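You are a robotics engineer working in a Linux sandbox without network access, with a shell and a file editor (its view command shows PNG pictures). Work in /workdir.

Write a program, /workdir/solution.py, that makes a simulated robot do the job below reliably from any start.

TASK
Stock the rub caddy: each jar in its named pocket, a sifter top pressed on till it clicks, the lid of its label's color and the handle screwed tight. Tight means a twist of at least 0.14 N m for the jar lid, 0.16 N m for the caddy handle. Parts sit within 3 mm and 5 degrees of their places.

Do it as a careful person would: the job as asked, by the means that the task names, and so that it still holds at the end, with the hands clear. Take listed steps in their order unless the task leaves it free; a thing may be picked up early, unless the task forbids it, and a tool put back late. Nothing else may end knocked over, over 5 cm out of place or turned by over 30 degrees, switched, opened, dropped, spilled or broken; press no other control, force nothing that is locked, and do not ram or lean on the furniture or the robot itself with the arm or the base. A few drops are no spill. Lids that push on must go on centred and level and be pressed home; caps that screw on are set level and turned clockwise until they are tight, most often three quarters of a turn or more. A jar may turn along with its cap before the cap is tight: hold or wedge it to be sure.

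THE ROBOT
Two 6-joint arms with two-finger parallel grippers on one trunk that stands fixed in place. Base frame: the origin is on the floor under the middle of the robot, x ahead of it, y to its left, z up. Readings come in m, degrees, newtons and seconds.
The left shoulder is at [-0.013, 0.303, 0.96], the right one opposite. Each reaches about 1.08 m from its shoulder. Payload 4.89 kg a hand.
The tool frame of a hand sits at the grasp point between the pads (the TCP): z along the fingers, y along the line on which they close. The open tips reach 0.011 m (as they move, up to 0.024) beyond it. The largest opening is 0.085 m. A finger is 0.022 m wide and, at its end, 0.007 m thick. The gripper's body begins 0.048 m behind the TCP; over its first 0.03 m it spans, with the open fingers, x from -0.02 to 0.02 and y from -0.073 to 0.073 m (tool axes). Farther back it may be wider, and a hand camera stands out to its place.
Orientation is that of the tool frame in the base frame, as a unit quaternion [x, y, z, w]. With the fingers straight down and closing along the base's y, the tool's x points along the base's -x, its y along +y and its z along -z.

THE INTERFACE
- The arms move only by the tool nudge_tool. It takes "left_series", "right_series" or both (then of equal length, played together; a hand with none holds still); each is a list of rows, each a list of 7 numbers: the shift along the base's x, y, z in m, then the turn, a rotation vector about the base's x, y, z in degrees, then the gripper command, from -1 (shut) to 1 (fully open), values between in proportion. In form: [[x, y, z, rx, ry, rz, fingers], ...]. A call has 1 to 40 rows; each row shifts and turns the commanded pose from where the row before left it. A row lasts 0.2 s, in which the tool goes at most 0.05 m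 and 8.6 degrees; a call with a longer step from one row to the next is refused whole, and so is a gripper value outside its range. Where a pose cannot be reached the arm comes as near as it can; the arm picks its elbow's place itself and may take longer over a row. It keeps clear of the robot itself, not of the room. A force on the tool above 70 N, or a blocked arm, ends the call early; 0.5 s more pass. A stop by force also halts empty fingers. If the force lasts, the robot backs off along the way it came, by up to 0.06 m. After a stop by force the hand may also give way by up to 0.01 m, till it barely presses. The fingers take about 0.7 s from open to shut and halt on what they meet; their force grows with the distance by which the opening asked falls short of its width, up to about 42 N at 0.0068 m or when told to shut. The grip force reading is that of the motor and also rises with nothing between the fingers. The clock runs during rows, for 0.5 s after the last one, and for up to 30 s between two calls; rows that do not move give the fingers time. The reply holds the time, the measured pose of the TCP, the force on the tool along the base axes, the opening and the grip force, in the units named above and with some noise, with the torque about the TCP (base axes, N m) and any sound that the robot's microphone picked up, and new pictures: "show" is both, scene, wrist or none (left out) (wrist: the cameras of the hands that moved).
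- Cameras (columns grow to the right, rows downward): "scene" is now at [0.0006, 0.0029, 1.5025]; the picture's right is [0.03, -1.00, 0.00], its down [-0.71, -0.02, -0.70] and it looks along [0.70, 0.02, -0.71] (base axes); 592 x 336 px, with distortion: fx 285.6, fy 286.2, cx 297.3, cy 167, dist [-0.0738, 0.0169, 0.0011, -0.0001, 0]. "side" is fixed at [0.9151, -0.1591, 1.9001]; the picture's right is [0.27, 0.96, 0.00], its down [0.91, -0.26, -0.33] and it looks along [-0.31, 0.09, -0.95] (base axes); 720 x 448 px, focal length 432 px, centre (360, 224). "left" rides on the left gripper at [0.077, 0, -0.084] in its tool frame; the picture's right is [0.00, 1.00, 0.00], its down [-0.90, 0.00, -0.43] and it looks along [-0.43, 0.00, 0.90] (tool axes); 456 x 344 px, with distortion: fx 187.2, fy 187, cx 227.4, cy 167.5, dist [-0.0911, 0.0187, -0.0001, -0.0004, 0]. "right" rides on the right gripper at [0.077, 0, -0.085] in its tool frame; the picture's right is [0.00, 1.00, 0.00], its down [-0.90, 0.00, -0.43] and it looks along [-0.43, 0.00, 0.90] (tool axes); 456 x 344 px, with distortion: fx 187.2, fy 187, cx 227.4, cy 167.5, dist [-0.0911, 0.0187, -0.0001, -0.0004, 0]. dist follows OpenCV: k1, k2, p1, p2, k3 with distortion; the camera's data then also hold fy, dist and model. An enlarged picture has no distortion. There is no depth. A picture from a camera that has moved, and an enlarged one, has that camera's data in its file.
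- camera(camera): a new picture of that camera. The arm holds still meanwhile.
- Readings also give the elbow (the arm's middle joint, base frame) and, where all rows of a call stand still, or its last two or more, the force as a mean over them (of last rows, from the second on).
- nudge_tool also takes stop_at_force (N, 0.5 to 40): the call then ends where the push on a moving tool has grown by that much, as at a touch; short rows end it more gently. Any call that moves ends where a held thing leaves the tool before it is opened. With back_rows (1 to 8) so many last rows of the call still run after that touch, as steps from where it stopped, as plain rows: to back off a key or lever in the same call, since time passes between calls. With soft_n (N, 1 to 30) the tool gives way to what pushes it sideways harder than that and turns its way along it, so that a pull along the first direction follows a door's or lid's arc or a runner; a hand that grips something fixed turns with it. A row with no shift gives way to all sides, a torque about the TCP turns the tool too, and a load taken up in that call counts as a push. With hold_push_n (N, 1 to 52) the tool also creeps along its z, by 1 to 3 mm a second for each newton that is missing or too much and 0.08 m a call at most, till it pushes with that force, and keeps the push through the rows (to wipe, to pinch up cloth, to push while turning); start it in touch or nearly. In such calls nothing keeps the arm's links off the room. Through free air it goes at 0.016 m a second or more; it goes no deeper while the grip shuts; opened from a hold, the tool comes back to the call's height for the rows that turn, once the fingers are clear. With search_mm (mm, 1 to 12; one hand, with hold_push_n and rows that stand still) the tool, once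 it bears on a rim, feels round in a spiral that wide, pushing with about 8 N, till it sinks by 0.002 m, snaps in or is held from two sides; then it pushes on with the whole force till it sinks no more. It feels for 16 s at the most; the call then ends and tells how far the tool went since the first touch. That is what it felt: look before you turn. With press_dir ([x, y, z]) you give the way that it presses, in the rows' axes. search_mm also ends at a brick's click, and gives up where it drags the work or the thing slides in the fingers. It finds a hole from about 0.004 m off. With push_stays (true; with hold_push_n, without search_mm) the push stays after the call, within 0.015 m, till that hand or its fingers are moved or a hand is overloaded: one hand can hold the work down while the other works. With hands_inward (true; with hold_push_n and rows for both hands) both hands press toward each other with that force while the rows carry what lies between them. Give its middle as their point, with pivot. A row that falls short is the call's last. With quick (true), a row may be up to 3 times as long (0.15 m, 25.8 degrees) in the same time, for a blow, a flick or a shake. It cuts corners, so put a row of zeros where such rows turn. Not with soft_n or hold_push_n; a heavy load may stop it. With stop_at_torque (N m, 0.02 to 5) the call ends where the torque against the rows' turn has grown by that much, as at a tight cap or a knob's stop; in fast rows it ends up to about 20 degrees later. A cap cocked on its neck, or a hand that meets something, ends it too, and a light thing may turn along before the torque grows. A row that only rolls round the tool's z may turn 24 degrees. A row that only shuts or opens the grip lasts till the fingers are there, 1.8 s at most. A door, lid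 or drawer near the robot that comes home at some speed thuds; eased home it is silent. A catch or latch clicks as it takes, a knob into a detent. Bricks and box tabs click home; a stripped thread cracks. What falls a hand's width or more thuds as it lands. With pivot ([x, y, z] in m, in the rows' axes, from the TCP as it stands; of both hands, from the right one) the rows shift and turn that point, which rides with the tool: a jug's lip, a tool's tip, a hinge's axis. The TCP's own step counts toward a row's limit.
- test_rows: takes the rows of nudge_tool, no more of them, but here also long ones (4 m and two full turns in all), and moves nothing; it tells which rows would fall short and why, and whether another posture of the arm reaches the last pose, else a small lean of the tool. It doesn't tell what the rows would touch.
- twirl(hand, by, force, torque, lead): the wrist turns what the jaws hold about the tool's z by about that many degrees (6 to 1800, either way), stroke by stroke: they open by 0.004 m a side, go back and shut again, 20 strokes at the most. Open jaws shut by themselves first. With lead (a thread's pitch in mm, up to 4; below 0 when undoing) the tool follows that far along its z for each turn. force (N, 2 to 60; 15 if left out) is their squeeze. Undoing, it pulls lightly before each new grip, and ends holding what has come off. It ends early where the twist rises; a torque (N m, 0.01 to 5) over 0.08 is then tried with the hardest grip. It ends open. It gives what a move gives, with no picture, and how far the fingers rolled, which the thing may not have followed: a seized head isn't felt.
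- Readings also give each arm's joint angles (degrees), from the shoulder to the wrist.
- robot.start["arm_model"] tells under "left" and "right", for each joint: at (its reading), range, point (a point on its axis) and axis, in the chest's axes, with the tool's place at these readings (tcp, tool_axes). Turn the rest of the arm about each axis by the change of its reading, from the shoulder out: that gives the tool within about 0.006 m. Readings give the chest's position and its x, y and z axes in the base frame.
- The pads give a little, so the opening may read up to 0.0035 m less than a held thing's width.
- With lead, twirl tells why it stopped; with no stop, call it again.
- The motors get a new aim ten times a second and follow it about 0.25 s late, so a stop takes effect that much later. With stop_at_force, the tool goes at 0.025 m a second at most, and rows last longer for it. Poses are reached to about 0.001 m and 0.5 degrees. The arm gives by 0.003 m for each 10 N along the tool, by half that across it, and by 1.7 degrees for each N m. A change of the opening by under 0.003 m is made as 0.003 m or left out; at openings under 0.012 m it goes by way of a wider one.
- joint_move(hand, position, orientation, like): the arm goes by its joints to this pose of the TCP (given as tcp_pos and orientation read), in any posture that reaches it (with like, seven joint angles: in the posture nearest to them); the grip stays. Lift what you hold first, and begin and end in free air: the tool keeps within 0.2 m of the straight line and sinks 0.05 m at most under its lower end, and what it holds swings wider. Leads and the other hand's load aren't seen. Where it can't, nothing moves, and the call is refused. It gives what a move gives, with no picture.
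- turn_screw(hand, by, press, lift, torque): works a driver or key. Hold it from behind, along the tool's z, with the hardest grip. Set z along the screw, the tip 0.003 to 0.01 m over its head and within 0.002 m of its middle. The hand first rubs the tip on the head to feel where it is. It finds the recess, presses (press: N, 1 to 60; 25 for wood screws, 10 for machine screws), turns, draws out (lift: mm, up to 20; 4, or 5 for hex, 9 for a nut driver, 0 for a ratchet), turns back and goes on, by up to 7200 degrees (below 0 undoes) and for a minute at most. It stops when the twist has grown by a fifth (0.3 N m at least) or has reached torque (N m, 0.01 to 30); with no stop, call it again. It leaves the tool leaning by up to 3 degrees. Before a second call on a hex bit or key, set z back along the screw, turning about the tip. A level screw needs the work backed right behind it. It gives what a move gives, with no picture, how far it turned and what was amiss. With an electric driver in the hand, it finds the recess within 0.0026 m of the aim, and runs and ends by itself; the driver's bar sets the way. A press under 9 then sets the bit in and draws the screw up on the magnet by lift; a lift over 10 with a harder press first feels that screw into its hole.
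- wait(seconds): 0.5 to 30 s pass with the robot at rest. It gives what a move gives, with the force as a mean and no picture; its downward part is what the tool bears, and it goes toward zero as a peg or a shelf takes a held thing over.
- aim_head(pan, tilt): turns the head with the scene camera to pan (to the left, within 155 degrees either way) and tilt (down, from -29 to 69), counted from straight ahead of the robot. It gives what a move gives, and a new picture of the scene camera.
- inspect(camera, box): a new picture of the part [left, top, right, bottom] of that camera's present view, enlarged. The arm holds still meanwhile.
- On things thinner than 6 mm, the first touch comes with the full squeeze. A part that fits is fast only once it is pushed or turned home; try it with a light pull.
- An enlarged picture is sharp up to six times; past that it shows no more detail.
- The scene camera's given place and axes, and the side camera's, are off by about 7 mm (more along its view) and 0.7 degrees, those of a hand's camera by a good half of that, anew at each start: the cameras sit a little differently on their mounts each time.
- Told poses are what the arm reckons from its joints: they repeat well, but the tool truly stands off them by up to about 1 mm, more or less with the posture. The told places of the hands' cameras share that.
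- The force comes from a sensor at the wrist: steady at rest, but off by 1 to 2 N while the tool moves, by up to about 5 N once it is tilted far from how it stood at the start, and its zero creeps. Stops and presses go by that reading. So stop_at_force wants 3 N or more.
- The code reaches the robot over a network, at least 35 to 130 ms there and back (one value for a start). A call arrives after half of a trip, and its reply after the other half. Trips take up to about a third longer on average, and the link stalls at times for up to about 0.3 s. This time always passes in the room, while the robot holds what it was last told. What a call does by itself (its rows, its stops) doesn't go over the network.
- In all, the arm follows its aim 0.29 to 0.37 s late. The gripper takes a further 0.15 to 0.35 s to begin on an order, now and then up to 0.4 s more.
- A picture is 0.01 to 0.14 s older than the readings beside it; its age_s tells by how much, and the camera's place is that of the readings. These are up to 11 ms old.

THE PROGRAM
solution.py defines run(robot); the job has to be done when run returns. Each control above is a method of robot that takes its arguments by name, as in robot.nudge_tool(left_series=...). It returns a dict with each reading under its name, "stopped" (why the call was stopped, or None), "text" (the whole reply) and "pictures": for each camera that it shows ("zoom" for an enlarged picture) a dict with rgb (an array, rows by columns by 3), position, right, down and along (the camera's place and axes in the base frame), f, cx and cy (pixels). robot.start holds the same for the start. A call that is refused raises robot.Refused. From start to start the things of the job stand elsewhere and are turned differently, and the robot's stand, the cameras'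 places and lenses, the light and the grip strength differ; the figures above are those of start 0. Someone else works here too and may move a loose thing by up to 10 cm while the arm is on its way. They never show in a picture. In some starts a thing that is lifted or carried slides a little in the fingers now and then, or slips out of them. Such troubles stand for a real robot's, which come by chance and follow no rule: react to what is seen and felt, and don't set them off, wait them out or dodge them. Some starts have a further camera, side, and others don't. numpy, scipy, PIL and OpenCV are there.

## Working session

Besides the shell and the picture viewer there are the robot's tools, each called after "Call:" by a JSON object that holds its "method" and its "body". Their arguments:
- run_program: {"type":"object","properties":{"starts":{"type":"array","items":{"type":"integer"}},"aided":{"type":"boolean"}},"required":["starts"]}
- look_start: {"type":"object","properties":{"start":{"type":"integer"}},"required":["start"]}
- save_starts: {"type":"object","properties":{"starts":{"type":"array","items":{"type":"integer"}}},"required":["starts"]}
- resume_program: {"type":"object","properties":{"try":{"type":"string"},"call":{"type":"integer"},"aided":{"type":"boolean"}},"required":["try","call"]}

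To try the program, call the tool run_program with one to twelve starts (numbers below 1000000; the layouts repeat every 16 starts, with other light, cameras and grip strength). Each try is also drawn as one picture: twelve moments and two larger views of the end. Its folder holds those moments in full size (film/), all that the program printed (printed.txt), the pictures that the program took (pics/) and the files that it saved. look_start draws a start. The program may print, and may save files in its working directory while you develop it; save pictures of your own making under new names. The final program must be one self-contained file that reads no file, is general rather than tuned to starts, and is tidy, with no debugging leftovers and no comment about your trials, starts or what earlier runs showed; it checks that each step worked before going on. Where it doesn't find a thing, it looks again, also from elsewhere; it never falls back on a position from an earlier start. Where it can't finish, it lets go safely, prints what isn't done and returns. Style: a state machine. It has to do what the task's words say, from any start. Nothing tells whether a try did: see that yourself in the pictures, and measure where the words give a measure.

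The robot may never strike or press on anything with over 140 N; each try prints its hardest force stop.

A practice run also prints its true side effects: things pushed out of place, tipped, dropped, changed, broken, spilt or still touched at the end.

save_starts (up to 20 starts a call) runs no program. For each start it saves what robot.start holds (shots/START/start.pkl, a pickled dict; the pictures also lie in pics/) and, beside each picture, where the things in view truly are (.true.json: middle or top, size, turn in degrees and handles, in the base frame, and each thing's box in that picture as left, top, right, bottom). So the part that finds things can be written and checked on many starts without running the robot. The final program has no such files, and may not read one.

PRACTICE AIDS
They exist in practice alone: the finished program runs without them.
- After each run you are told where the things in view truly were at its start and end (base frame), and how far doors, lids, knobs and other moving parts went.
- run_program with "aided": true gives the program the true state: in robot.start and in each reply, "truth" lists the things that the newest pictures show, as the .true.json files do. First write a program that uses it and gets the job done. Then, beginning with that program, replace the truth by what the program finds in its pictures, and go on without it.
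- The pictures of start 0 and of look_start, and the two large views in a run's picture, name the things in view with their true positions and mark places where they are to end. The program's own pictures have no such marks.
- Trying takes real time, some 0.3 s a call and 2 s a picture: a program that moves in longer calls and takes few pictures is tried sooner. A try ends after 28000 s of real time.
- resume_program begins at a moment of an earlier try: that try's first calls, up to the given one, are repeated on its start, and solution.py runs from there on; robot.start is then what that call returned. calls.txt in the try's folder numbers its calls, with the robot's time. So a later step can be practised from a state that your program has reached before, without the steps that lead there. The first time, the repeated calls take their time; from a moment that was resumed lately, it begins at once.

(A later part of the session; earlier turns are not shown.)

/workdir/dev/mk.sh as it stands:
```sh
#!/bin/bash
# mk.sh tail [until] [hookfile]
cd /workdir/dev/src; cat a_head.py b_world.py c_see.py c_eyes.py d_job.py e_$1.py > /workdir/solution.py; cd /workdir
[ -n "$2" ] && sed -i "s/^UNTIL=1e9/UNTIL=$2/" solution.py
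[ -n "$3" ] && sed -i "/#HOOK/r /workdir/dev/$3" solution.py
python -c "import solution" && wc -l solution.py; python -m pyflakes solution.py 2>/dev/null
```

```bash
cd /workdir/dev; ./mk.sh dev; cat src/a_head.py src/b_world.py
```

```text
2161 solution.py
"""Stock the rub caddy: jars into their named pockets, then sifters, lids and the handle.

Everything is found with the cameras. The head finds the caddy, the hand cameras survey the counter,
and each part, grip and seat is measured from close by just before it is used. The job runs as a
state machine (class Job); a step that does not check out is undone and tried again.

Lengths are in metres and angles in degrees, in the robot's base frame.
"""
import copy
import itertools
import math
from dataclasses import dataclass, field, replace

import cv2
import numpy as np
from scipy.optimize import least_squares, linear_sum_assignment
from scipy.spatial.transform import Rotation

UP = np.array([0.0, 0.0, 1.0])
COUNTER = 0.910                      # height of the work top

# The parts. Heights count from a part's own bottom.
CADDY_SIZE = np.array([0.360, 0.090, 0.036])
POCKET_ALONG = (-0.1345, -0.0575, 0.0575, 0.1345)
POCKET_ACROSS = 0.007                # pockets and stud lie this far off the middle, away from the labels
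POCKET_FLOOR = 0.012
JAR_WIDTH, JAR_DIAGONAL, JAR_SHOULDER, JAR_HEIGHT = 0.044, 0.058, 0.081, 0.097
SIFTER_RADIUS, SIFTER_HEIGHT = 0.018, 0.009
LID_RADIUS, LID_HEIGHT = 0.022, 0.020
HANDLE_LENGTH, HANDLE_RADIUS = 0.133, 0.015
STUD_RADIUS, STUD_HEIGHT = 0.004, 0.014
NAME_HALF_LENGTH, NAME_ACROSS = 0.0325, (-0.041, -0.021)       # the name tags on top of the caddy
LABEL_OUT, LABEL_HALF_WIDTH, LABEL_SPAN = 0.0225, 0.01815, (0.0338, 0.0698)     # on each face of a jar
LABEL_MIDDLE = sum(LABEL_SPAN) / 2
HOLE_RING, HOLE_RADIUS = 0.00885, 0.0024                       # the sifter's holes
HOLE_TURNS = np.arange(-25.0, 35.0, 10.0)                      # turns to try them in; they repeat every 60 degrees
# Profiles of the turned parts, as (radius, height); the handle's in three convex pieces.
SIFTER_PROFILE = ((0.01828, 0.0), (0.01828, 0.0081), (0.01735, 0.009))
LID_PROFILE = ((0.02225, 0.0002), (0.02225, 0.0183), (0.0205, 0.0199))
HANDLE_PIECES = (((0.015, 0.0), (0.015, 0.0152), (0.00815, 0.0277)),
                 ((0.00815, 0.0277), (0.007, 0.1045)),
                 ((0.007, 0.1045), (0.015, 0.1125), (0.015, 0.1264), (0.0095, 0.1322)))
CAPS = ("sifter", "lid")
NAMES = ("BEEF", "PORK", "CHICKEN", "LAMB")
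COLOURS = ("red", "blue", "yellow", "green")


# ---------------------------------------------------------------------------------------------- geometry

def wrap(angle, period=360.0):
    return (angle + period / 2) % period - period / 2


def heading(yaw):
    return np.array([math.cos(math.radians(yaw)), math.sin(math.radians(yaw)), 0.0])


def bearing(vector):
    return math.degrees(math.atan2(vector[1], vector[0]))


def flat_distance(a, b):
    return math.hypot(a[0] - b[0], a[1] - b[1])


def turn(yaw, pitch=0.0):
    """Rotation by pitch (x rises for a positive one) and then by yaw about the vertical."""
    cy, sy = math.cos(math.radians(yaw)), math.sin(math.radians(yaw))
    cp, sp = math.cos(math.radians(pitch)), math.sin(math.radians(pitch))
    return np.array([[cy * cp, -sy, -cy * sp], [sy * cp, cy, -sy * sp], [sp, 0.0, cp]])


def ring(radius, height, x=0.0, y=0.0, count=32):
    angles = np.arange(count) * 2 * np.pi / count
    return np.column_stack([x + radius * np.cos(angles), y + radius * np.sin(angles), np.full(count, height)])


def block(xs, ys, zs):
    return np.array(list(itertools.product(xs, ys, zs)), float)


@dataclass(frozen=True)
class Pose:
    """A pose of a hand whose fingers close along a level line and lean towards yaw by tilt."""
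    at: np.ndarray
    yaw: float
    tilt: float

    @property
    def axes(self):
        return turn(self.yaw, self.tilt) * [-1.0, 1.0, -1.0]

    @staticmethod
    def placing(offset, point, yaw, tilt):
        """The pose that brings offset (tool frame) to point."""
        return Pose(point - Pose(point, yaw, tilt).axes @ offset, yaw, tilt)

    def point(self, offset):
        return self.at + np.asarray(offset) @ self.axes.T

    def offset(self, point):
        return (np.asarray(point) - self.at) @ self.axes

    def shifted(self, shift):
        return replace(self, at=self.at + shift)

    def resembles(self, other, distance=0.02, angle=12.0):
        return (np.linalg.norm(self.at - other.at) < distance
                and math.hypot(wrap(self.yaw - other.yaw), self.tilt - other.tilt) < angle)

    def towards(self, other, share, offset=np.zeros(3)):
        """A pose on the way to other, on which offset travels in a straight line."""
        start = self.point(offset)
        return Pose.placing(offset, start + share * (other.point(offset) - start),
                            self.yaw + share * (other.yaw - self.yaw), self.tilt + share * (other.tilt - self.tilt))


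# ---------------------------------------------------------------------------------------------- the arms

UPPER_ARM, FOREARM, WRIST_SIDEWAYS, WRIST_LINK, HAND_LENGTH = 0.425, 0.392, 0.134, 0.100, 0.2418
FULL_OPENING = 0.085
SHUT = 0.0


def arm_base(side):
    return np.array([0.06, 0.42 if side == "left" else -0.42, 0.96])


@dataclass
class Posture:
    slack: float                     # how much farther the arm could stretch
    heading: float
    roll: float                      # the last joint
    links: np.ndarray                # points along the wrist and the forearm


def posture(side, pose):
    """How the arm stands in this pose, or None if it cannot get there."""
    sign = 1.0 if side == "right" else -1.0
    axes, base = pose.axes, arm_base(side)
    wrist = pose.at - HAND_LENGTH * axes[:, 2] - base
    radius = math.hypot(wrist[0], wrist[1])
    if radius < 0.27 or min(flat_distance(point, base * [1, -1, 1]) for point in (pose.at, base + wrist)) < 0.32:
        return None
    yaw = bearing(wrist) - sign * math.degrees(math.asin(WRIST_SIDEWAYS / radius))
    ahead, left = heading(yaw), heading(yaw + 90.0)
    if abs(axes[:, 2] @ left) > 0.88:
        return None
    link = np.cross(axes[:, 2], left)
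    link /= np.linalg.norm(link)
    bend = wrist - WRIST_LINK * link
    out, rise = bend @ ahead, bend[2]
    span = math.hypot(out, rise)
    slack = UPPER_ARM + FOREARM - span
    roll = math.degrees(math.atan2(axes[:, 1] @ link, -axes[:, 0] @ link))
    if slack < 0.003 or span < 0.18 or abs(roll) > 172.0:
        return None
    lift = math.atan2(rise, out) + math.acos((UPPER_ARM ** 2 + span ** 2 - FOREARM ** 2) / (2 * UPPER_ARM * span))
    elbow = UPPER_ARM * (math.cos(lift) * ahead + math.sin(lift) * UP)
    end = out * ahead + rise * UP
    links = [wrist + 0.06 * axes[:, 2], wrist, bend, (bend + end) / 2] + [end + k * (elbow - end) for k in (0, 0.15, 0.3)]
    return Posture(slack, yaw, roll, base + np.array(links))


def within_reach(side, pose):
    """The pose itself, or the nearest one that the arm reaches: behind it or, close to the arm's base, farther out."""
    inward = (arm_base(side) - pose.point([0.0, 0.0, -HAND_LENGTH])) * [1, 1, 0]
    is_close = np.linalg.norm(inward) < 0.3
    inward /= np.linalg.norm(inward)
    back = -heading(pose.yaw)
    for way in [-inward] if is_close else [back, inward] if back @ inward > 0.7 else [inward]:
        for distance in np.arange(0.0, 0.4, 0.004):
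            nearer = pose.shifted(distance * way)
            if posture(side, nearer):
                return nearer
    return pose


def tip_length(opening):
    """How far the finger tips stand out beyond the TCP."""
    return float(np.interp(opening, [0.02, 0.036, 0.044, 0.06, 0.085], [0.0243, 0.0232, 0.0222, 0.0193, 0.011]))


class Hand:
    """One arm. It keeps track of the commanded pose, since the robot takes only steps from it."""

    def __init__(self, robot, side):
        self.robot, self.side = robot, side
        self.reply = robot.start
        self.opening = FULL_OPENING
        self.clicks = 0                  # how many have been heard while this hand moved
        self.pose = Pose(np.zeros(3), 0.0, 0.0)
        self.axes = np.eye(3)
        self.sync()

    def read(self, name):
        return np.array(self.reply[f"{self.side}_{name}"], float)

    @property
    def width(self):
        return float(self.read("width"))

    def measured(self):
        """Position and axes of the tool as the arm reports them."""
        return self.read("tcp_pos"), Rotation.from_quat(self.read("orientation")).as_matrix()

    def point(self, offset):
        at, axes = self.measured()
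        return at + axes @ offset

    def sync(self):
        at, self.axes = self.measured()
        pose = Pose(at, bearing(self.axes[:, 1]) - 90.0, math.degrees(math.atan2(-self.axes[2, 0], -self.axes[2, 2])))
        self.pose = self.unwound(pose)

    def unwound(self, pose):
        """The same pose with its yaw counted as the last joint counts it."""
        wrist = pose.at - HAND_LENGTH * pose.axes[:, 2] - arm_base(self.side)
        sideways = math.degrees(math.asin(min(1.0, WRIST_SIDEWAYS / math.hypot(wrist[0], wrist[1]))))
        middle = bearing(wrist) - (sideways if self.side == "right" else -sideways)
        return replace(pose, yaw=middle + wrap(pose.yaw - middle))

    def line(self, start, end, step=0.045, angle=7.0, offset=np.zeros(3)):
        """Poses, one for each row, that lead from start to end."""
        distance = max(np.linalg.norm(end.at - start.at), np.linalg.norm(end.point(offset) - start.point(offset)))
        rows = math.ceil(max(distance / step, math.hypot(end.yaw - start.yaw, end.tilt - start.tilt) / angle, 1e-6))
        return [start.towards(end, k / rows, offset) for k in range(1, rows + 1)]

    def play(self, poses, opening=None, **options):
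        """Go through the poses, a row for each. False if something stopped the hand on the way."""
        self.opening = self.opening if opening is None else opening
        fingers = float(np.clip(2 * self.opening / FULL_OPENING - 1, -1, 1))
        for first in range(0, len(poses), 40):
            rows = []
            for pose in poses[first:first + 40]:
                shift = pose.at - self.pose.at
                swing = Rotation.from_matrix(pose.axes @ self.axes.T).as_rotvec(degrees=True)
                parts = math.ceil(max(np.linalg.norm(shift) / 0.0495, np.linalg.norm(swing) / 8.5, 1e-6))
                rows += [[*map(float, shift / parts), *map(float, swing / parts), fingers]] * parts
                self.pose, self.axes = pose, pose.axes
            for row in range(0, len(rows), 40):
                self.reply = self.robot.nudge_tool(**{f"{self.side}_series": rows[row:row + 40]}, **options)
                sounds = self.reply["text"].partition("heard")[2].partition("\n")[0]
                self.clicks += "snap" in sounds or "click" in sounds
                if self.reply["stopped"]:
                    self.sync()
                    return False
        at, axes = self.measured()
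        swing = Rotation.from_matrix(axes @ self.axes.T).as_rotvec()
        if np.linalg.norm(at - self.pose.at) > 0.0015 or np.linalg.norm(swing) > 0.014:
            self.sync()
        else:
            self.pose = self.pose.shifted(0.3 * (at - self.pose.at))
            self.axes = Rotation.from_rotvec(0.3 * swing).as_matrix() @ self.axes
        return True

    def move(self, pose, opening=None, step=0.045, angle=7.0, offset=np.zeros(3), **options):
        pose = replace(pose, yaw=self.pose.yaw + self.unwound(pose).yaw - self.unwound(self.pose).yaw)
        return self.play(self.line(self.pose, pose, step, angle, offset), opening, **options)

    def reach(self, pose, offset=np.zeros(3), within=0.001):
        """Move to pose, and make up for what the reading says is amiss."""
        for _ in range(3):
            if not self.move(pose, offset=offset) or np.linalg.norm(self.point(offset) - pose.point(offset)) < within:
                break
            self.sync()

    def grip(self, opening):
        self.play([self.pose], opening)
        return self.width

    def travel(self, goal, height, opening=None):
        """Rise to height, cross over and come down on goal, or as near it as the arm reaches. False if it does not get there."""
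        start, goal = self.unwound(self.pose), self.unwound(goal)
        above_start = start.shifted(max(0.0, height - start.at[2]) * UP)
        above_goal = goal.shifted(max(0.0, height - goal.at[2]) * UP)
        poses = []
        for a, b in ((start, above_start), (above_start, above_goal), (above_goal, goal)):
            if np.linalg.norm(b.at - a.at) > 1e-6 or (a.yaw, a.tilt) != (b.yaw, b.tilt):
                poses += poses[-1:] + [within_reach(self.side, pose) for pose in self.line(a, b, step=0.04)]
        poses = poses + poses[-1:] or [goal]
        return self.play(poses, opening) and self.pose.resembles(poses[-1], 0.015, 5.0)


# ---------------------------------------------------------------------------------------------- the things

# Solids as (round, half length, half width, bottom, top), for keeping clear of them.
SOLIDS = {
    "wall": [(False, 0.1, 1.0, 0.0, 1.0)],
    "caddy": [(False, CADDY_SIZE[0] / 2, CADDY_SIZE[1] / 2, 0.0, CADDY_SIZE[2])],
    "jar": [(False, JAR_WIDTH / 2, JAR_WIDTH / 2, 0.0, JAR_SHOULDER), (True, 0.018, 0.018, 0.0, JAR_HEIGHT)],
    "sifter": [(True, SIFTER_RADIUS, SIFTER_RADIUS, 0.0, SIFTER_HEIGHT)],
    "lid": [(True, LID_RADIUS, LID_RADIUS, 0.0, LID_HEIGHT)],
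    "handle": [(True, 0.015, 0.015, 0.0, 0.024), (True, 0.008, 0.008, 0.0, 0.133), (True, 0.015, 0.015, 0.108, 0.133)],
}
# Where each part's bottom ends, above the counter.
SEAT_HEIGHT = {"jar": POCKET_FLOOR, "sifter": 0.102, "lid": 0.095, "handle": CADDY_SIZE[2]}
# Spots at which a part can be held, as (height over its bottom, width).
KNOB = (0.1195, 2 * HANDLE_RADIUS)
SPOTS = {"jar": [(0.062, JAR_WIDTH), (0.045, JAR_WIDTH), (0.025, JAR_WIDTH)],
         "sifter": [(0.002, 2 * SIFTER_RADIUS)], "lid": [(0.006, 2 * LID_RADIUS)],
         "handle": [(0.068, 0.0155), (0.042, 0.016), (0.092, 0.0145), (0.009, 2 * HANDLE_RADIUS), KNOB]}


@dataclass(eq=False)
class Thing:
    """A part: the middle of its bottom, and its turn. With a pitch of 90 it lies with its bottom towards yaw."""
    kind: str
    at: np.ndarray
    yaw: float = 0.0
    pitch: float = 0.0
    colour: str = ""
    score: float = 0.0               # how well the pictures bear it out
    spin: float = 0.0                # about its own axis
    misses: tuple = ()               # the poses in which a hand has failed to take it

    @property
    def axes(self):
        return turn(self.yaw, self.pitch) @ turn(self.spin)

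    @property
    def length(self):
        return max(solid[4] for solid in SOLIDS[self.kind])

    @property
    def radius(self):
        return max(solid[1] for solid in SOLIDS[self.kind])

    @property
    def middle(self):
        return self.point([0.0, 0.0, self.length / 2])

    @property
    def upright(self):
        return abs(self.pitch) < 30.0

    @property
    def lying(self):
        return 30.0 <= abs(self.pitch) <= 150.0

    def point(self, offset):
< truncated lines 343-374 >
...T_ALONG[pocket]
    return Thing(kind, caddy.point([along, POCKET_ACROSS, SEAT_HEIGHT[kind]]), caddy.yaw)


@dataclass(frozen=True)
class Grip:
    """How a part sits in the fingers: its bottom in the tool frame, and the tool's tilt at which it is upright."""
    offset: np.ndarray
    lean: float
    width: float

    def pose(self, point, yaw, pitch=0.0):
        return Pose.placing(self.offset, point, yaw, wrap(self.lean + pitch))


def grasp_yaws(thing):
    """The yaws in which a hand can close on the thing."""
    if thing.lying:
        return thing.yaw + np.array([0.0, 180.0])
    if thing.kind == "jar":
        return bearing(thing.axes[:, 0]) + np.arange(0.0, 360.0, 90.0)
    return thing.yaw + np.arange(0.0, 360.0, 12.0)


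def grasp(thing, yaw, tilt, spot):
    """The pose and grip that take the thing at this spot."""
    axis, (held_at, width) = thing.axes[:, 2], spot
    lean = wrap(tilt - math.degrees(math.atan2(-axis @ heading(yaw), axis[2])))

    def corner_at(point, slant, edge):
        """The pose in which the leading corners of the pads, of a hand that slants so, lie round the point."""
        return Pose.placing(np.array([math.copysign(edge, slant) if slant else 0.0, 0.0, tip_length(width)]), point, yaw, tilt)

    def lift(slant):
        return 0.003 * abs(math.sin(math.radians(slant)))

    if thing.kind == "jar":
        width = min(JAR_DIAGONAL, JAR_WIDTH * float(abs(heading(yaw + 90.0) @ thing.axes[:, :2]).sum()))
    if thing.kind in CAPS and abs(lean) < 90.0:
        pose = corner_at(thing.point((held_at + lift(lean)) * UP), lean, 0.008)
    elif thing.kind in CAPS:
        pose = corner_at(thing.point((thing.length - held_at - lift(lean)) * UP), wrap(lean + 180.0), 0.008)
    elif thing.lying:
        pose = corner_at(thing.point(held_at * UP) - 0.013 * UP, tilt, 0.011)
    elif thing.kind == "jar":
        pose = Pose(thing.middle + 0.0275 * np.sign(axis[2]) * axis, yaw, tilt)
    else:
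        pose = corner_at(thing.point(held_at * UP) - 0.01 * UP, tilt, 0.008)
    lowest = pose.point(block((-0.011, 0.011), (0.0,), (tip_length(width),)))[:, 2].min()
    pose = pose.shifted(max(0.0, COUNTER + 0.002 - lowest) * UP)
    return pose, Grip(pose.offset(thing.at), lean, width)


def hand_outline(opening):
    """Points on the hand's surface in the tool frame, and which of them belong to the pads."""
    tip, half = tip_length(opening), opening / 2
    pads = [(x, side * (half + thick), tip - back) for side in (-1, 1) for x in (-0.011, 0.0, 0.011)
            for back, thick in ((0.0, 0.0), (0.0, 0.007), (0.012, 0.008), (0.025, 0.011), (0.037, 0.015))]
    body = [(x, side * y, z) for side in (-1, 1) for x in (-0.02, 0.0, 0.02)
            for y, z in ((half + 0.030, tip - 0.050), (half + 0.015, tip - 0.046), (0.012, -0.048), (0.0, -0.048))]
    body += [(x, y, z) for x in (-0.012, 0.012) for y in (-0.065, 0.065) for z in (-0.065, -0.09)]
    body += [(*(0.038 * heading(angle)[:2]), z) for angle in range(0, 360, 30) for z in (-0.075, -0.11, -0.15)]
    body += list(itertools.product((0.045, 0.065, 0.083, 0.101), (-0.018, 0.0, 0.018), (-0.12, -0.086)))
    body += list(itertools.product((-0.053,), (-0.02, 0.02), (-0.125, -0.083)))
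    return np.array(pads + body), np.arange(len(pads) + len(body)) < len(pads)


def clearance(side, pose, opening, obstacles, target=None):
    """The least gap between the arm and the counter or the obstacles; -1 if the pose is out of reach."""
    stance = posture(side, pose)
    if stance is None:
        return -1.0
    outline, is_pad = hand_outline(opening)
    points = np.vstack([pose.point(outline), stance.links])
    girth = np.r_[np.zeros(len(outline)), np.full(len(stance.links), 0.055)]
    is_body = np.r_[~is_pad, np.ones(len(stance.links), bool)]
    least = (points[:, 2] - girth - COUNTER)[is_body].min()
    if points[:, 2].min() < COUNTER + 0.001:
        return -1.0
    for thing in obstacles:
        if thing.kind == "wall" or flat_distance(thing.at, pose.at) < 0.45:
            least = min(least, (thing.gap(points) - girth).min())
    if target is not None:
        least = min(least, (target.gap(points) - girth)[is_body].min())
    return float(least)


# ---------------------------------------------------------------------------------------------- planning

SIDES = ("left", "right")
TILTS = (20.0, 0.0, 30.0, 37.0, 45.0)
TAKING_ROOM, LEAVING_ROOM = 0.011, 0.007     # how much wider than the part the fingers stand


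@dataclass
class Plan:
    """One carry: how the part is taken, and how the hand stands where it is put."""
    side: str
    spot: tuple
    pick: Pose
    grip: Grip
    goal: Thing
    yaw: float
    cost: float
    seats: bool = True


def tightness(gap):
    """A cost that grows as a gap shrinks."""
    return math.inf if gap < 0.0015 else max(0.0, 0.012 - gap) * 100


def off_heading(side, pose):
    return abs(wrap(pose.yaw - bearing(pose.at - arm_base(side))))


def best_pick(side, thing, tilt, spot, obstacles, lean=None):
    """The cheapest (cost, pose, grip) that takes the thing with this tilt, and with this lean if one is asked."""
    best = (math.inf, None, None)
    for yaw in grasp_yaws(thing):
        pose, grip = grasp(thing, yaw, tilt, spot)
        if lean is not None and abs(wrap(grip.lean - lean)) > 15:
            continue
        cost = off_heading(side, pose) / 150 + sum(pose.resembles(miss) for miss in thing.misses)
        if cost < best[0] and posture(side, pose.shifted(0.015 * UP)):
            cost += 0.5 * (posture(side, pose.shifted(0.04 * UP)) is None)
            cost += tightness(clearance(side, pose, grip.width + TAKING_ROOM, obstacles, thing))
            if cost < best[0]:
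                best = (cost, pose, grip)
    return best


def stroke_range(side, grip, goal, yaw, obstacles):
    """The yaws round this one through which the hand can turn a seated cap or handle."""
    def free(angle):
        return (clearance(side, grip.pose(goal.at, angle), grip.width + LEAVING_ROOM, obstacles) > 0.002
                and posture(side, grip.pose(goal.at + 0.008 * UP, angle)).slack > 0.005
                if posture(side, grip.pose(goal.at + 0.008 * UP, angle)) else False)
    low = high = yaw
    while yaw - low < 100 and free(low - 5):
        low -= 5
    while high - yaw < 100 and free(high + 5):
        high += 5
    return low, high


def best_put(side, grip, goal, obstacles, seats):
    """The cheapest (cost, yaw) with which the hand brings the held part to goal."""
    if not seats:
        yaws = np.arange(0.0, 360.0, 30.0) if goal.upright else [goal.yaw]
    elif goal.kind == "jar":
        yaws = goal.yaw + np.arange(0.0, 360.0, 90.0)
    else:
        yaws = goal.yaw + np.array([side + swing for side in (90.0, 270.0) for swing in (0, -12, 12, -24, 24, -36, 36)])
    best = (math.inf, None)
    for yaw in yaws:
        pose = grip.pose(goal.at, yaw, goal.pitch)
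        above = posture(side, pose.shifted((0.032 if goal.kind != "sifter" else 0.02) * UP))
        cost = off_heading(side, pose) / 150 + (abs(wrap(yaw - goal.yaw - 90, 180)) / 100 if seats else 0.0)
        if above is None or cost >= best[0]:
            continue
        cost += max(0.0, 0.02 - above.slack) * 30 + tightness(clearance(side, pose, grip.width + LEAVING_ROOM, obstacles))
        if cost < best[0]:
            best = (cost, yaw)
    if seats and best[1] is not None and goal.kind in ("lid", "handle"):
        low, high = stroke_range(side, grip, goal, best[1], obstacles)
        best = (best[0] + (40 / (high - low) if high - low >= 45 else math.inf), best[1])
    return best


def plan_seating(thing, goal, obstacles):
    """The cheapest single carry that seats the thing, or None."""
    best = None
    lying = thing.lying
    if not (thing.upright or lying and thing.kind == "handle" and thing.point(KNOB[0] * UP)[2] > COUNTER + 0.011):
        return None
    spot = SPOTS[thing.kind][-1]
    for side, lean in itertools.product(SIDES, (45.0, 37.0) if lying else TILTS):
        tilt = lean - 90 if lying else lean
        cost, pick, grip = best_pick(side, thing, tilt, spot, obstacles, lean)
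        cost += abs(lean - (45 if lying else 20)) / 60
        if cost < (best.cost if best else math.inf):
            more, yaw = best_put(side, grip, goal, obstacles, True)
            if cost + more < (best.cost if best else math.inf):
                best = Plan(side, spot, pick, grip, goal, yaw, cost + more)
    return best


def taking_cost(thing, obstacles):
    """The cost of an easy way to take the thing, infinite if there is none. A jar or cap on its side is to be stood up."""
    ways = [(-45.0, 45.0), (45.0, -45.0)] if thing.lying and thing.kind != "handle" else [(tilt, None) for tilt in TILTS]
    costs = (best_pick(side, thing, tilt, spot, obstacles, lean)[0] for spot in SPOTS[thing.kind] for tilt, lean in ways for side in SIDES)
    return next((cost for cost in costs if cost < 1.2), math.inf)


def picks_of(thing, obstacles):
    """All the ways to take the thing, as plans that still lack a goal."""
    spots = SPOTS[thing.kind] if thing.lying or thing.kind == "handle" else SPOTS[thing.kind][:1]
    for side, tilt, (rank, spot) in itertools.product(SIDES, np.arange(-56.0, 45.0, 4.0), enumerate(spots)):
        for lean in (tilt - thing.pitch, tilt + thing.pitch) if thing.lying else (None,):
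            cost, pick, grip = best_pick(side, thing, tilt, spot, obstacles, lean)
            is_thin = thing.kind == "handle" and thing.point(spot[0] * UP)[2] < COUNTER + 0.005
            is_shallow = thing.kind in CAPS and pick and 57.0 < abs(grip.lean) < 123.0
            if pick and not is_thin and not is_shallow:
                yield Plan(side, spot, pick, grip, thing, pick.yaw, cost + abs(tilt - 10) / 160 + 0.15 * rank, seats=False)


def shiftings(picks, pitches, places, obstacles):
    """Plans that take a part in one of these ways and leave it at one of the places, with one of the pitches."""
    ways = [(replace(plan, cost=plan.cost + abs(tilt - 10) / 160), pitch) for plan in picks for pitch in pitches
            for tilt in [wrap(plan.grip.lean + pitch)] if -57.0 < tilt < 60.0]
    ways.sort(key=lambda way: way[0].cost)
    ways = [way for side in SIDES for way in [way for way in ways if way[0].side == side][:2]]
    for place, (plan, pitch) in itertools.product(places, sorted(ways, key=lambda way: way[0].cost)):
        for goal in resting(plan.goal, place, plan.side, pitch):
            cost, yaw = best_put(plan.side, plan.grip, goal, obstacles, False) if stands_free(goal, obstacles) else (math.inf, None)
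            if cost < 1.2:
                yield replace(plan, goal=replace(goal, yaw=yaw), yaw=yaw, cost=plan.cost + cost)


def plan_shifting(thing, places, obstacles, cost_from):
    """A carry to a free place of the counter, or None. cost_from(thing there) is what it takes to go on from there.

    The handle is left lying. Any other part is left upright or, if the hand cannot turn it that far, on its side.
    """
    picks = list(picks_of(thing, obstacles))
    for pitches in [(-90.0, 90.0)] if thing.kind == "handle" else [(0.0,)] if thing.upright else [(0.0,), (-90.0, 90.0)]:
        plans = (replace(plan, cost=plan.cost + cost_from(plan.goal)) for plan in shiftings(picks, pitches, places, obstacles))
        plans = list(itertools.islice((plan for plan in plans if plan.cost < math.inf), 6))
        if plans:
            return min(plans, key=lambda plan: plan.cost)
    return None


def stands_free(thing, obstacles):
    """Whether there is a finger's room all round the thing."""
    corners, core = np.vstack(hulls_of(thing)), thing.spine()[1:-1]
    return all(min(other.gap(corners).min(), other.gap(core).min() - thing.radius) > 0.016 for other in obstacles)


def resting(thing, place, side, pitch):
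    """Ways to leave the thing at place with this pitch."""
    if pitch == 0.0:
        return [replace(thing, at=place, pitch=0.0, spin=0.0)]
    return [replace(thing, at=place + thing.radius * UP - turn(yaw, pitch)[:, 2] * thing.length / 2, yaw=yaw, pitch=pitch, spin=0.0)
            for yaw in bearing(place - arm_base(side)) + np.array([0.0, 45, -45, 90, -90, 135, -135])]


@dataclass
class Push:
    """A level stroke of the shut fingers that shoves a part into the open."""
    side: str
    start: Pose
    end: Pose
    cost: float


def plan_pushing(thing, obstacles, straying):
    """The best push after which a hand can take the thing, or None. straying(thing there) is the cost of a place."""
    def gaps(there):
        return np.array([other.gap(there.spine()).min() for other in obstacles])

    least_gaps = np.minimum(gaps(thing), thing.radius + 0.003) - 0.004
    ways = grasp_yaws(thing)[0] + np.arange(0.0, 360.0, 30.0 if thing.kind in CAPS and not thing.lying else 90.0)
    shoves = [(distance + straying(replace(thing, at=thing.at + distance * heading(way))), distance, way)
              for distance in (0.025, 0.045, 0.07, 0.1, 0.14, 0.19, 0.25) for way in ways]
    for cost, distance, way in sorted(shoves):
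        path = [replace(thing, at=thing.at + share * distance * heading(way)) for share in np.linspace(0.2, 1.0, 5)]
        if all((gaps(there) > least_gaps).all() for there in path) and taking_cost(path[-1], obstacles) < math.inf:
            stroke = best_stroke(thing, way, distance, obstacles)
            if stroke:
                return Push(*stroke, cost)
    return None


def best_stroke(thing, way, distance, obstacles):
    """The (side, start, end) with which the shut finger tips push the thing that far, or None."""
    along = heading(way)
    heights = [COUNTER + max(0.0, height_of(thing)) + min(0.012, thing.length / 4)]
    if thing.kind == "jar" and thing.lying:
        heights.append(COUNTER + CADDY_SIZE[2] + 0.003)          # against the caddy, it may be reached only over its top
    behind = max(((hull - thing.middle) @ -along).max() for hull in hulls_of(thing))
    best = (0.002, None)
    for height, side, swing, tilt in itertools.product(heights, SIDES, (0, 90, 180, 270), (0.0, 20.0, -20.0, 40.0, -40.0)):
        corner = np.array([math.copysign(0.011, tilt) if tilt else 0.0, 0.0, tip_length(SHUT)])
        tips = Pose.placing(corner, np.array([*thing.middle[:2], height]), way + swing, tilt)
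        starts = (tips.shifted(-(behind + back) * along) for back in np.arange(0.004, 0.04, 0.004))
        start = next((pose for pose in starts if thing.gap(pose.point(hand_outline(SHUT)[0])).min() > 0.004), None)
        if start and posture(side, start.shifted(0.03 * UP)):
            stroke = [start.shifted(share * (distance + 0.004) * along) for share in np.linspace(0.0, 1.0, 5)]
            room = min(0.01, *(clearance(side, pose, SHUT, obstacles) for pose in stroke))
            merit = room * (1.0 - abs(tilt) / 100 - off_heading(side, start) / 600)
            best = max(best, (merit, (side, start, stroke[-1])), key=lambda entry: entry[0])
    return best[1]
```

```bash
cd /workdir/dev; cat src/e_dev.py src/e_run.py; ls /workdir/runs | tail -5
```

```text
import sys,pickle,contextlib,time
UNTIL=1e9
class Over(BaseException): pass
class Spy:
    def __init__(s,robot):
        s.r=robot; s.start=robot.start; s.Refused=robot.Refused; s.f=open('trace.txt','w'); s.n=0; s.pics=[]; s.truth=robot.start.get('truth'); s.t=0
    def __getattr__(s,name):
        fn=getattr(s.r,name)
        def call(**k):
            r=fn(**k); s.n+=1; s.t=r.get('t',s.t)
            if name in('camera','inspect'):
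                key,p=next(iter(r['pictures'].items())); p=dict(p); p['rgb']=cv2.imencode('.png',p['rgb'])[1]; s.pics.append((key,p))
                if r.get('truth') is not None: s.truth=r['truth']
            if name in('nudge_tool','wait'):
                side='left' if 'left_series' in k else 'right' if 'right_series' in k else s.side
                s.side=side
                fr=sys._getframe(1); st=[]
                while fr:
                    if isinstance(fr.f_locals.get('self'),Job): st.append(fr.f_code.co_name)
                    fr=fr.f_back
                A=Rotation.from_quat(r[side+'_orientation']).as_matrix()
                heard=r['text'].split('heard')[1].split('\n')[0][:30] if 'heard' in r['text'] else ''
                print('%4d %6.1f %s %-22s p %s yaw %6.1f tilt %5.1f F %s T %s w %.1f g %.0f %s %s'%(s.n,r['t'],side[0],'<'.join(st[:-1])[:22],np.round(np.array(r[side+'_tcp_pos'])*1e3,1),bearing(A[:,1])-90,math.degrees(math.atan2(-A[2,0],-A[2,2])),np.round(r[side+'_ft_force'],1),np.round(r[side+'_wrist_torque'],2),r[side+'_width']*1e3,r[side+'_gripper_force'],str(r['stopped'] or '')[:50],heard),file=s.f,flush=True)
            if r.get('t',0)>UNTIL: raise Over
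            return r
        return call
KINDS={'rub caddy':'caddy','jar lid':'lid','sifter top':'sifter','caddy handle':'handle'}
def err(spy,t):
    if t is None: return 'None'
    o='%s %s %s y%.0f p%.1f r%.0f s%.2f'%(t.kind,t.colour,(t.at*1e3).round(0),t.yaw,t.pitch,t.spin,t.score)
    T=[x for x in spy.truth or [] if 'centre' in x and KINDS.get(x['name'],'jar' if 'rub jar' in x['name'] else '')==t.kind]
    if T:
        m=t.middle+(.007*UP if t.kind=='caddy' else 0); x=min(T,key=lambda x:np.linalg.norm(x['centre']-m))
        o+=' err %s dy %.1f tilt %s'%(((m-x['centre'])*1e3).round(1),wrap(t.yaw-x.get('yaw',0),90) if t.kind in('jar','caddy') else 0,x.get('tilt'))
    return o
def plain(a):
    if isinstance(a,Hand): return ('Hand',a.side,{k:v for k,v in a.reply.items() if k.startswith(a.side)},plain(a.pose))
    if isinstance(a,(Thing,Grip,Pose)): return (type(a).__name__,{k:v for k,v in vars(a).items() if k!='misses'})
    if isinstance(a,View): return ('View',)
    if isinstance(a,list): return [plain(x) for x in a]
    return a
def watch(job,spy):
    eyes=job.eyes; count=[0]
    def wrapm(name):
        fn=getattr(eyes,name)
        def call(*a):
            args=[plain(x) for x in a]; t0=time.process_time(); r=fn(*a); count[0]+=1
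            pickle.dump(dict(name=name,args=args,pics=spy.pics,mounts=dict(eyes.mounts),truth=spy.truth,result=plain(r),call=spy.n),open('e%03d.pkl'%count[0],'wb')); spy.pics=[]
            if name=='measure_grip' and r: g=job.grip; job.grip=r; o=err(spy,job.held())+' d %s'%((r.offset-g.offset)*1e3).round(1); job.grip=g
            elif name=='caddy_from_head': o=' | '.join(err(spy,t) for t in r)
            elif name=='scan': o='; '.join('%s %s %.2f'%(t.kind,t.colour,t.score) for t in r)
            elif name=='calibrate': o=err(spy,r)+' %s'%(eyes.mounts.get(a[0],np.zeros(6))*1e3).round(1)
            else: o=err(spy,r) if r is None or isinstance(r,Thing) else str(r)
            print('  e%03d c%d %s %.1fs: %s'%(count[0],spy.n,name,time.process_time()-t0,o))
            return r
        setattr(eyes,name,call)
    for n in('caddy_from_head','caddy_near','calibrate','scan','any_gone','measure','measure_grip','measure_caddy','measure_seated'): wrapm(n)
    say=job.say
    def saying(t):
        say(t)
        if 'failed:' in t: import traceback; print(traceback.format_exc())
    job.say=saying
    sv=job.survey
    def survey(*a,**k):
        r=sv(*a,**k); want=sum(not s.done for s in job.steps)
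        if len(job.loose)!=want: print('[survey] %d of %d'%(len(job.loose),want))
        for t in job.loose: print('    loose',err(spy,t))
        return r
    job.survey=survey
def run(robot):
    np.set_printoptions(suppress=True,linewidth=200)
    spy=Spy(robot); job=Job(spy); watch(job,spy)
    #HOOK
    with open('out.txt','w',buffering=1) as f, contextlib.redirect_stdout(f):
        try: job.run()
        except Over: print('[cut]')
    for l in open('out.txt'):
        if l.startswith('[') and not l.rstrip().endswith(': done') and 'tight at' not in l: print(l.rstrip()[:150].replace('the ','').replace('of pocket ',''))
    print('done:',''.join(s.kind[0] for s in job.steps if s.done))


def run(robot):
    Job(robot).run()
034_start350
035_start345
035_start347
035_start351
035_start356
```

```bash
cd /workdir/dev; sed -n 55,95p src/b_world.py; sed -n 1,340p src/d_job.py
```

```text
    def lying(self):
        return 30.0 <= abs(self.pitch) <= 150.0

    def point(self, offset):
        return self.at + np.asarray(offset) @ self.axes.T

    def gap(self, points):
        """The distance of each point from the thing, below 0 inside it."""
        local = (points - self.at) @ self.axes
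        gaps = []
        for is_round, half_x, half_y, bottom, top in SOLIDS[self.kind]:
            sides = ([np.hypot(local[..., 0], local[..., 1]) - half_x] if is_round
                     else [abs(local[..., 0]) - half_x, abs(local[..., 1]) - half_y])
            sides = np.array(sides + [abs(local[..., 2] - (bottom + top) / 2) - (top - bottom) / 2])
            gaps.append(np.linalg.norm(np.maximum(sides, 0), axis=0) + np.minimum(sides.max(axis=0), 0))
        return np.min(gaps, axis=0)

    def spine(self):
        return self.point(np.outer(np.linspace(0, self.length, 7), UP))


def hulls_of(thing):
    """Convex sets of points that cover the thing."""
    return [thing.point(np.vstack([ring(half_x, bottom, count=16), ring(half_x, top, count=16)]) if is_round
                        else block((-half_x, half_x), (-half_y, half_y), (bottom, top)))
            for is_round, half_x, half_y, bottom, top in SOLIDS[thing.kind]]


def height_of(thing):
    """How high the thing's lowest point is over the counter."""
    return min(hull[:, 2].min() for hull in hulls_of(thing)) - COUNTER


def seat_of(caddy, kind, pocket):
    """The part as it is to end."""
    along = 0.0 if kind == "handle" else POCKET_ALONG[pocket]
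    return Thing(kind, caddy.point([along, POCKET_ACROSS, SEAT_HEIGHT[kind]]), caddy.yaw)


@dataclass(frozen=True)
class Grip:

# ---------------------------------------------------------------------------------------------- the job

TRAVEL_FLOOR = COUNTER + 0.140       # nothing that is carried hangs lower than this
DOWN = [0.0, 0.0, -1.0]
TIGHT = 0.26                         # N m; the sensor's scatter leaves this well over what is asked
PUSH = 7.0                           # N, down on a lid or the handle while it is turned
STIFFNESS = 1500.0                   # N/m, of the arm under such a push
RESTS_ON = {"sifter": "jar", "lid": "sifter"}
MOST_SETBACKS = 10.0                 # a step is given up after so many, the job after four times as many
MOST_FAULTS = 3                      # refused calls and failed computations
MOST_TURNING = {"lid": 1000.0, "handle": 2400.0}
# Where a part's bottom is, above its seat, when it first meets what it goes on and when it is well on it.
MEETS = {"jar": 0.024, "sifter": 0.007, "lid": 0.016, "handle": 0.014}
ENTERED = {"jar": 0.003, "sifter": 0.004, "lid": 0.009, "handle": 0.009}
# Where the hands look from: (ahead, to the left) of the caddy, and their swing.
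NEAR_LOOKS = [(-0.06, -0.17, 0.0), (-0.15, 0.0, 0.0), (-0.06, 0.17, 0.0)]
FAR_LOOKS = [(-0.20, -0.38, -15.0), (0.0, -0.30, -10.0), (-0.26, -0.10, 0.0), (0.02, 0.0, 0.0), (0.0, 0.30, 10.0), (-0.20, 0.34, 15.0)]
# Shifts of the aim (ahead, to the left) for tries after the first.
AIM_SHIFTS = 0.0014 * np.array([(0, 0), (0, 0), (0, 1), (0, -1), (1, 0), (-1, 0), (1, 1.5), (1, -1.5), (-1, 1.5), (-1, -1.5)])


@dataclass(eq=False)
class Step:
    kind: str
    pocket: int
    done: bool = False
    setbacks: float = 0.0


class Job:
    """The state machine. Each state is a method that returns the next one."""

    def __init__(self, robot):
        self.robot = robot
        self.hands = {side: Hand(robot, side) for side in SIDES}
        self.eyes = Eyes(robot)
        self.steps = [Step(kind, pocket) for kind in ("jar", "sifter", "lid") for pocket in range(4)] + [Step("handle", 0)]
        self.hand = None                 # the hand at work; the other one is parked
        self.caddy = None
        self.loose = []                  # the parts that lie about
        self.area = None                 # outline of the part of the counter that they came from
        self.step = self.part = self.plan = self.grip = self.goal = None
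        self.source = None               # the held part as it lay on the counter
        self.aims = 0                    # tries at seating the held part
        self.clicks = 0                  # as they stood when the held part was taken
        self.fast = False                # whether it has clicked or been screwed home
        self.fresh = False               # whether the counter has been surveyed since a part was last taken
        self.stale = False               # whether parts may lie otherwise than they are listed
        self.fallen = False              # whether parts may have fallen over
        self.misses = ()                 # the poses in which a hand has failed to take a part
        self.faults = 0

    def run(self):
        state = self.find_caddy
        while state and self.faults < 2 * MOST_FAULTS:
            try:
                state = state()
            except Exception as fault:
                self.faults += 1
                self.say(f"{state.__name__} failed: {fault!r}")
                state = self.recover
        undone = [self.title(step) for step in self.steps if not step.done]
        self.say("not done: " + ", ".join(undone) if undone else "the caddy is stocked")

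    # ------------------------------------------------------------------ bookkeeping

    def title(self, step):
        return "the handle" if step.kind == "handle" else f"the {step.kind} of pocket {self.eyes.pocket_name(step.pocket)}"

    def say(self, text):
        print(f"[{max(hand.reply['t'] for hand in self.hands.values()):5.0f} s] {text}")

    def setback(self, text, weight=1.0):
        self.step.setbacks += weight
        self.say(f"{self.title(self.step)}: {text}")

    def missed(self, text):
        """Note that the planned pick has failed, so that others are preferred to it."""
        self.misses += (self.plan.pick,)
        self.setback(text)

    def want(self, step):
        """The kind and colour of the step's part."""
        return step.kind, self.eyes.pocket_colour(step.pocket) if step.kind in ("jar", "lid") else ""

    def seat(self, step):
        return replace(seat_of(self.caddy, step.kind, step.pocket), colour=self.want(step)[1])

    def seated(self):
        return [self.seat(step) for step in self.steps if step.done]

    def fixed(self):
        return [self.caddy] + self.seated()

    def obstacles(self, without=None):
        return self.fixed() + [wall_behind(self.caddy)] + [thing for thing in self.loose if thing is not without]

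    def tall_things(self):
        """What may hide a piece of the caddy."""
        return self.seated() + [thing for thing in self.loose if thing.kind == "jar"]

    def held(self):
        """The part in the fingers."""
        pose = self.hand.pose
        return replace(self.part, at=self.hand.point(self.grip.offset), yaw=pose.yaw, pitch=wrap(pose.tilt - self.grip.lean), spin=0.0)

    def open_steps(self):
        """The steps that are due: those of the earliest kind that can still be tried."""
        if self.faults >= MOST_FAULTS or sum(step.setbacks for step in self.steps) > 4 * MOST_SETBACKS:
            return []
        for kind in ("jar", "sifter", "lid", "handle"):
            ready = {step.pocket for step in self.steps if step.kind == RESTS_ON.get(kind) and step.done}
            steps = [step for step in self.steps if step.kind == kind and not step.done and step.setbacks < MOST_SETBACKS
                     and (kind not in RESTS_ON or step.pocket in ready)]
            if steps:
                return steps
        return []

    def parts_for(self, step):
        return [thing for thing in self.loose if (thing.kind, thing.colour) == self.want(step)]

    def straying(self, thing):
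        """How far the thing stands out of the area, which is known to be bare counter."""
        return max(0.0, *(-cv2.pointPolygonTest(self.area, tuple(map(float, end[:2])), True) for end in thing.spine()[[1, -2]]))

    def free_places(self, thing):
        """Places of the counter to leave a thing at, the handiest first."""
        middle = np.mean(self.area, axis=0)
        places = np.array([[*(middle + shift), COUNTER] for shift in itertools.product(np.arange(-0.4, 0.41, 0.025), repeat=2)
                           if cv2.pointPolygonTest(self.area, tuple(map(float, middle + shift)), True) > 0.022])
        room = np.min([other.gap(places + 0.005 * UP) for other in self.obstacles(thing)], axis=0)
        rank = np.linalg.norm(places[:, :2] - middle, axis=1) - 4 * np.minimum(room, 0.085)
        return [places[index] for index in np.argsort(rank) if room[index] > 0.04][:40]

    # ------------------------------------------------------------------ moves that several states share

    def park(self, hand, swing=65.0):
        """Lift the hand high and swing it out to its own side, clear of the other arm."""
        outward = swing if hand.side == "left" else -swing
        place = arm_base(hand.side) + 0.32 * heading(outward) + 0.39 * UP
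        return hand.travel(Pose(place, outward / 2, 0.0), place[2])

    def use(self, side):
        if self.hand is not self.hands[side]:
            other = self.hands[SIDES[1 - SIDES.index(side)]]
            if not (self.park(other) or self.park(other)):
                raise RuntimeError(f"the {other.side} arm does not get out of the way")
            self.hand = self.hands[side]
        return self.hand

    def calibrate(self, hand):
        """Look at the caddy from three sides, to learn how the hand's camera sits. False if it is not seen."""
        if hand.side not in self.eyes.mounts:
            views = []
            for pose in calibration_poses(hand.side, self.caddy):
                hand.travel(pose, COUNTER + 0.2, opening=FULL_OPENING)
                views += self.eyes.look_along(hand, self.caddy, self.tall_things())
            self.caddy = self.eyes.calibrate(hand.side, views, self.caddy) or self.caddy
        return hand.side in self.eyes.mounts

    def follow_caddy(self, view):
        """Whether the view shows that the caddy has been moved; its new place is kept."""
        seen = self.eyes.caddy_in(view, self.caddy)
        moved = seen is not None and (flat_distance(seen.at, self.caddy.at) > 0.005 or abs(wrap(seen.yaw - self.caddy.yaw)) > 2.0)
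        self.caddy = seen if moved else self.caddy
        return moved

    def carry(self, pose):
        """Take the held part to pose, over everything on the counter. False if it is lost on the way."""
        hangs = max(0.03, float(np.linalg.norm(self.grip.offset)))
        arrived = self.hand.travel(pose, TRAVEL_FLOOR + hangs)
        return arrived and self.holding()

    def holding(self):
        return min(self.grip.width, self.plan.spot[1]) - 0.005 < self.hand.width < self.grip.width + 0.005

    def let_go(self):
        for room in (LEAVING_ROOM, TAKING_ROOM, 2 * TAKING_ROOM):
            if abs(self.hand.grip(self.grip.width + room) - self.hand.opening) < 0.003 and self.hand.read("gripper_force") < 8:
                break
        self.hand.sync()

    def rise(self, height):
        self.hand.travel(self.hand.pose.shifted(height * UP), 0.0)

    # ------------------------------------------------------------------ states

    def find_caddy(self):
        """Look for the caddy with the head, and make sure of it with a hand's camera."""
        doubtful = []
        for swing, pan, tilt in ((0, None, None), (0, 0, 35), (0, 35, 42), (0, -35, 42), (65, 0, 35)):
            self.hand = None
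            for hand in self.hands.values():
                self.park(hand, swing)
            if pan is not None:
                self.robot.aim_head(pan=pan, tilt=tilt)
            for guess in self.eyes.caddy_from_head():
                if guess.score < 0.4:
                    doubtful.append(guess)
                elif self.make_sure_of(guess):
                    return self.survey
        if any(self.make_sure_of(guess) for guess in sorted(doubtful, key=lambda guess: -guess.score)[:2]):
            return self.survey
        self.say("the caddy is nowhere to be seen")
        return self.finish

    def make_sure_of(self, guess):
        """Whether a hand's camera bears out that the caddy stands there."""
        side, pose = overlook(guess, -0.12, 0.0, 0.0, None)
        hand = self.use(side)
        hand.travel(pose, pose.at[2])
        self.caddy = self.eyes.caddy_near(hand, guess)
        return self.caddy is not None and self.calibrate(hand)

    def survey(self):
        """Look over the counter round the caddy and list the loose parts; look farther while any is missing."""
        if not self.open_steps():
            return self.finish
        wanted = [self.want(step) for step in self.steps if not step.done]
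        views, found, order = [], [], -1 if self.hand.side == "left" else 1
        for place in NEAR_LOOKS[::order] + FAR_LOOKS[::-order]:
            side, pose = overlook(self.caddy, *place, self.hand.side)
            hand = self.use(side)
            self.calibrate(hand)
            hand.travel(pose, pose.at[2], opening=FULL_OPENING)
            views.append(self.eyes.look(hand))
            self.follow_caddy(views[-1].without(self.tall_things()))
            found += self.eyes.scan(hand, views[-1], wanted, self.loose + found, self.fixed(), self.fallen or place in FAR_LOOKS)
            parts = best_of(found, wanted, views, self.fixed())
            if len(views) >= len(NEAR_LOOKS) and sum(part.score > 0.65 for part in parts) == len(wanted):
                break
        self.loose, self.fresh, self.stale = [replace(part, misses=self.misses) for part in parts], True, False
        if self.area is None:
            self.area = footprint([self.caddy] + self.loose)
        return self.choose

    def choose(self):
        """Pick the next carry."""
        steps = self.open_steps()
        if not steps:
            return self.finish
        if self.stale:
            return self.survey
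        if not any(step.done for step in self.steps) and self.plan_clearing(steps[0]):
            return self.fetch
        pairs = [(step, part) for step in steps for part in self.parts_for(step)]
        if not pairs:
            self.step = steps[0]
            self.setback("not found, looking again", 3.0)
            return self.survey
        # A jar that has fallen over or onto the caddy comes first: it is in the way of the others, and they would shut it in.
        astray = [(step, part) for step, part in pairs if part.kind == "jar" and (not part.upright or height_of(part) > 0.006)]
        others = [pair for pair in pairs if pair not in astray]
        if self.plan_carry(astray) or any(self.plan_unseating(*pair) for pair in astray) or self.plan_carry(others):
            return self.push if isinstance(self.plan, Push) else self.fetch
        self.step = pairs[0][0]
        self.setback("the hands cannot get at it", 3.5)
        return self.survey

    def plan_carry(self, pairs):
        """Plan the cheapest way to get on with one of these (step, part). False if there is none."""
        for planner in (self.plan_direct, self.plan_relay, self.plan_push):
            options = []
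            for step, part in pairs:
                if step.kind == "sifter" and options and step is not options[0][2]:
                    break
                plan = planner(step, part)
                if plan:
                    options.append((plan.cost + 0.4 * (self.hand.side != plan.side) + step.setbacks, len(options), step, part, plan))
            if options:
                self.step, self.part, self.plan = min(options)[2:]
                return True
        return False

    def plan_direct(self, step, part):
        return plan_seating(part, self.seat(step), self.obstacles(part))

    def plan_relay(self, step, part):
        """Plan to put the part where, and how, it can be seated from or else stood up."""
        seat, obstacles = self.seat(step), self.obstacles(part)

        def cost_from(there):
            if there.lying and there.kind != "handle":
                return taking_cost(there, obstacles)
            plan = plan_seating(there, seat, obstacles)
            return plan.cost if plan else math.inf

        return self.plan_moving(part, cost_from)

    def plan_moving(self, part, cost_from):
        return plan_shifting(part, self.free_places(part), self.obstacles(part), lambda there: math.inf if self.straying(there) else cost_from(there))

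    def plan_push(self, step, part):
        return plan_pushing(part, self.obstacles(part), lambda there: 2.0 * self.straying(there))

    def plan_unseating(self, step, part):
        """Plan to take a jar that shuts the part in out of its pocket again."""
        for other in sorted((other for other in self.steps if other.done), key=lambda other: flat_distance(self.seat(other).at, part.middle)):
            other.done, jar = False, self.seat(other)
            plan = (self.plan_relay(step, part) or self.plan_push(step, part)) and self.plan_relay(other, jar)
            if plan:
                self.loose.append(jar)
                self.step, self.part, self.plan = other, jar, plan
                self.setback("it is in the way, taking it out again")
                return True
            other.done = True
        return False

    def plan_clearing(self, step):
        """Plan to move a part that the jars would shut in, while the caddy is still empty."""
        shut_in = [self.caddy, wall_behind(self.caddy)] + [self.seat(other) for other in self.steps if other.kind != "handle"]
        for part in self.loose:
            is_near = part.kind != "jar" and flat_distance(part.middle, self.caddy.at) < 0.33
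            if is_near and step.setbacks <= 2 and taking_cost(part, shut_in) == math.inf:
                plan = self.plan_moving(part, lambda there: taking_cost(there, shut_in))
                if plan:
                    self.step, self.part, self.plan = step, part, plan
                    return True
        return False

    def fetch(self):
        """Go to the part, measure it from close by, and take it."""
        plan, part = self.plan, self.part
        hand = self.use(plan.side)
        self.calibrate(hand)
        opening = plan.grip.width + TAKING_ROOM
        hover = plan.pick.shifted((0.058 if part.kind == "jar" else 0.045) * UP)
        above = replace(hover, at=np.array([*hover.at[:2], TRAVEL_FLOOR + 0.06]))
        arrived = hand.travel(above, above.at[2], opening=opening)
        if arrived and self.eyes.any_gone(hand, [part] if self.fresh else self.loose, self.fixed()):
            self.setback("something has been moved", 0.5)
            return self.survey
        if not (arrived and hand.travel(hover, 0.0)):
            self.missed("the hand does not get to the part")
            return self.survey
        seen = self.eyes.measure(hand, part, self.obstacles(part), self.fallen)
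        if seen is None:
            self.missed("the part is not where it was")
            return self.survey
```

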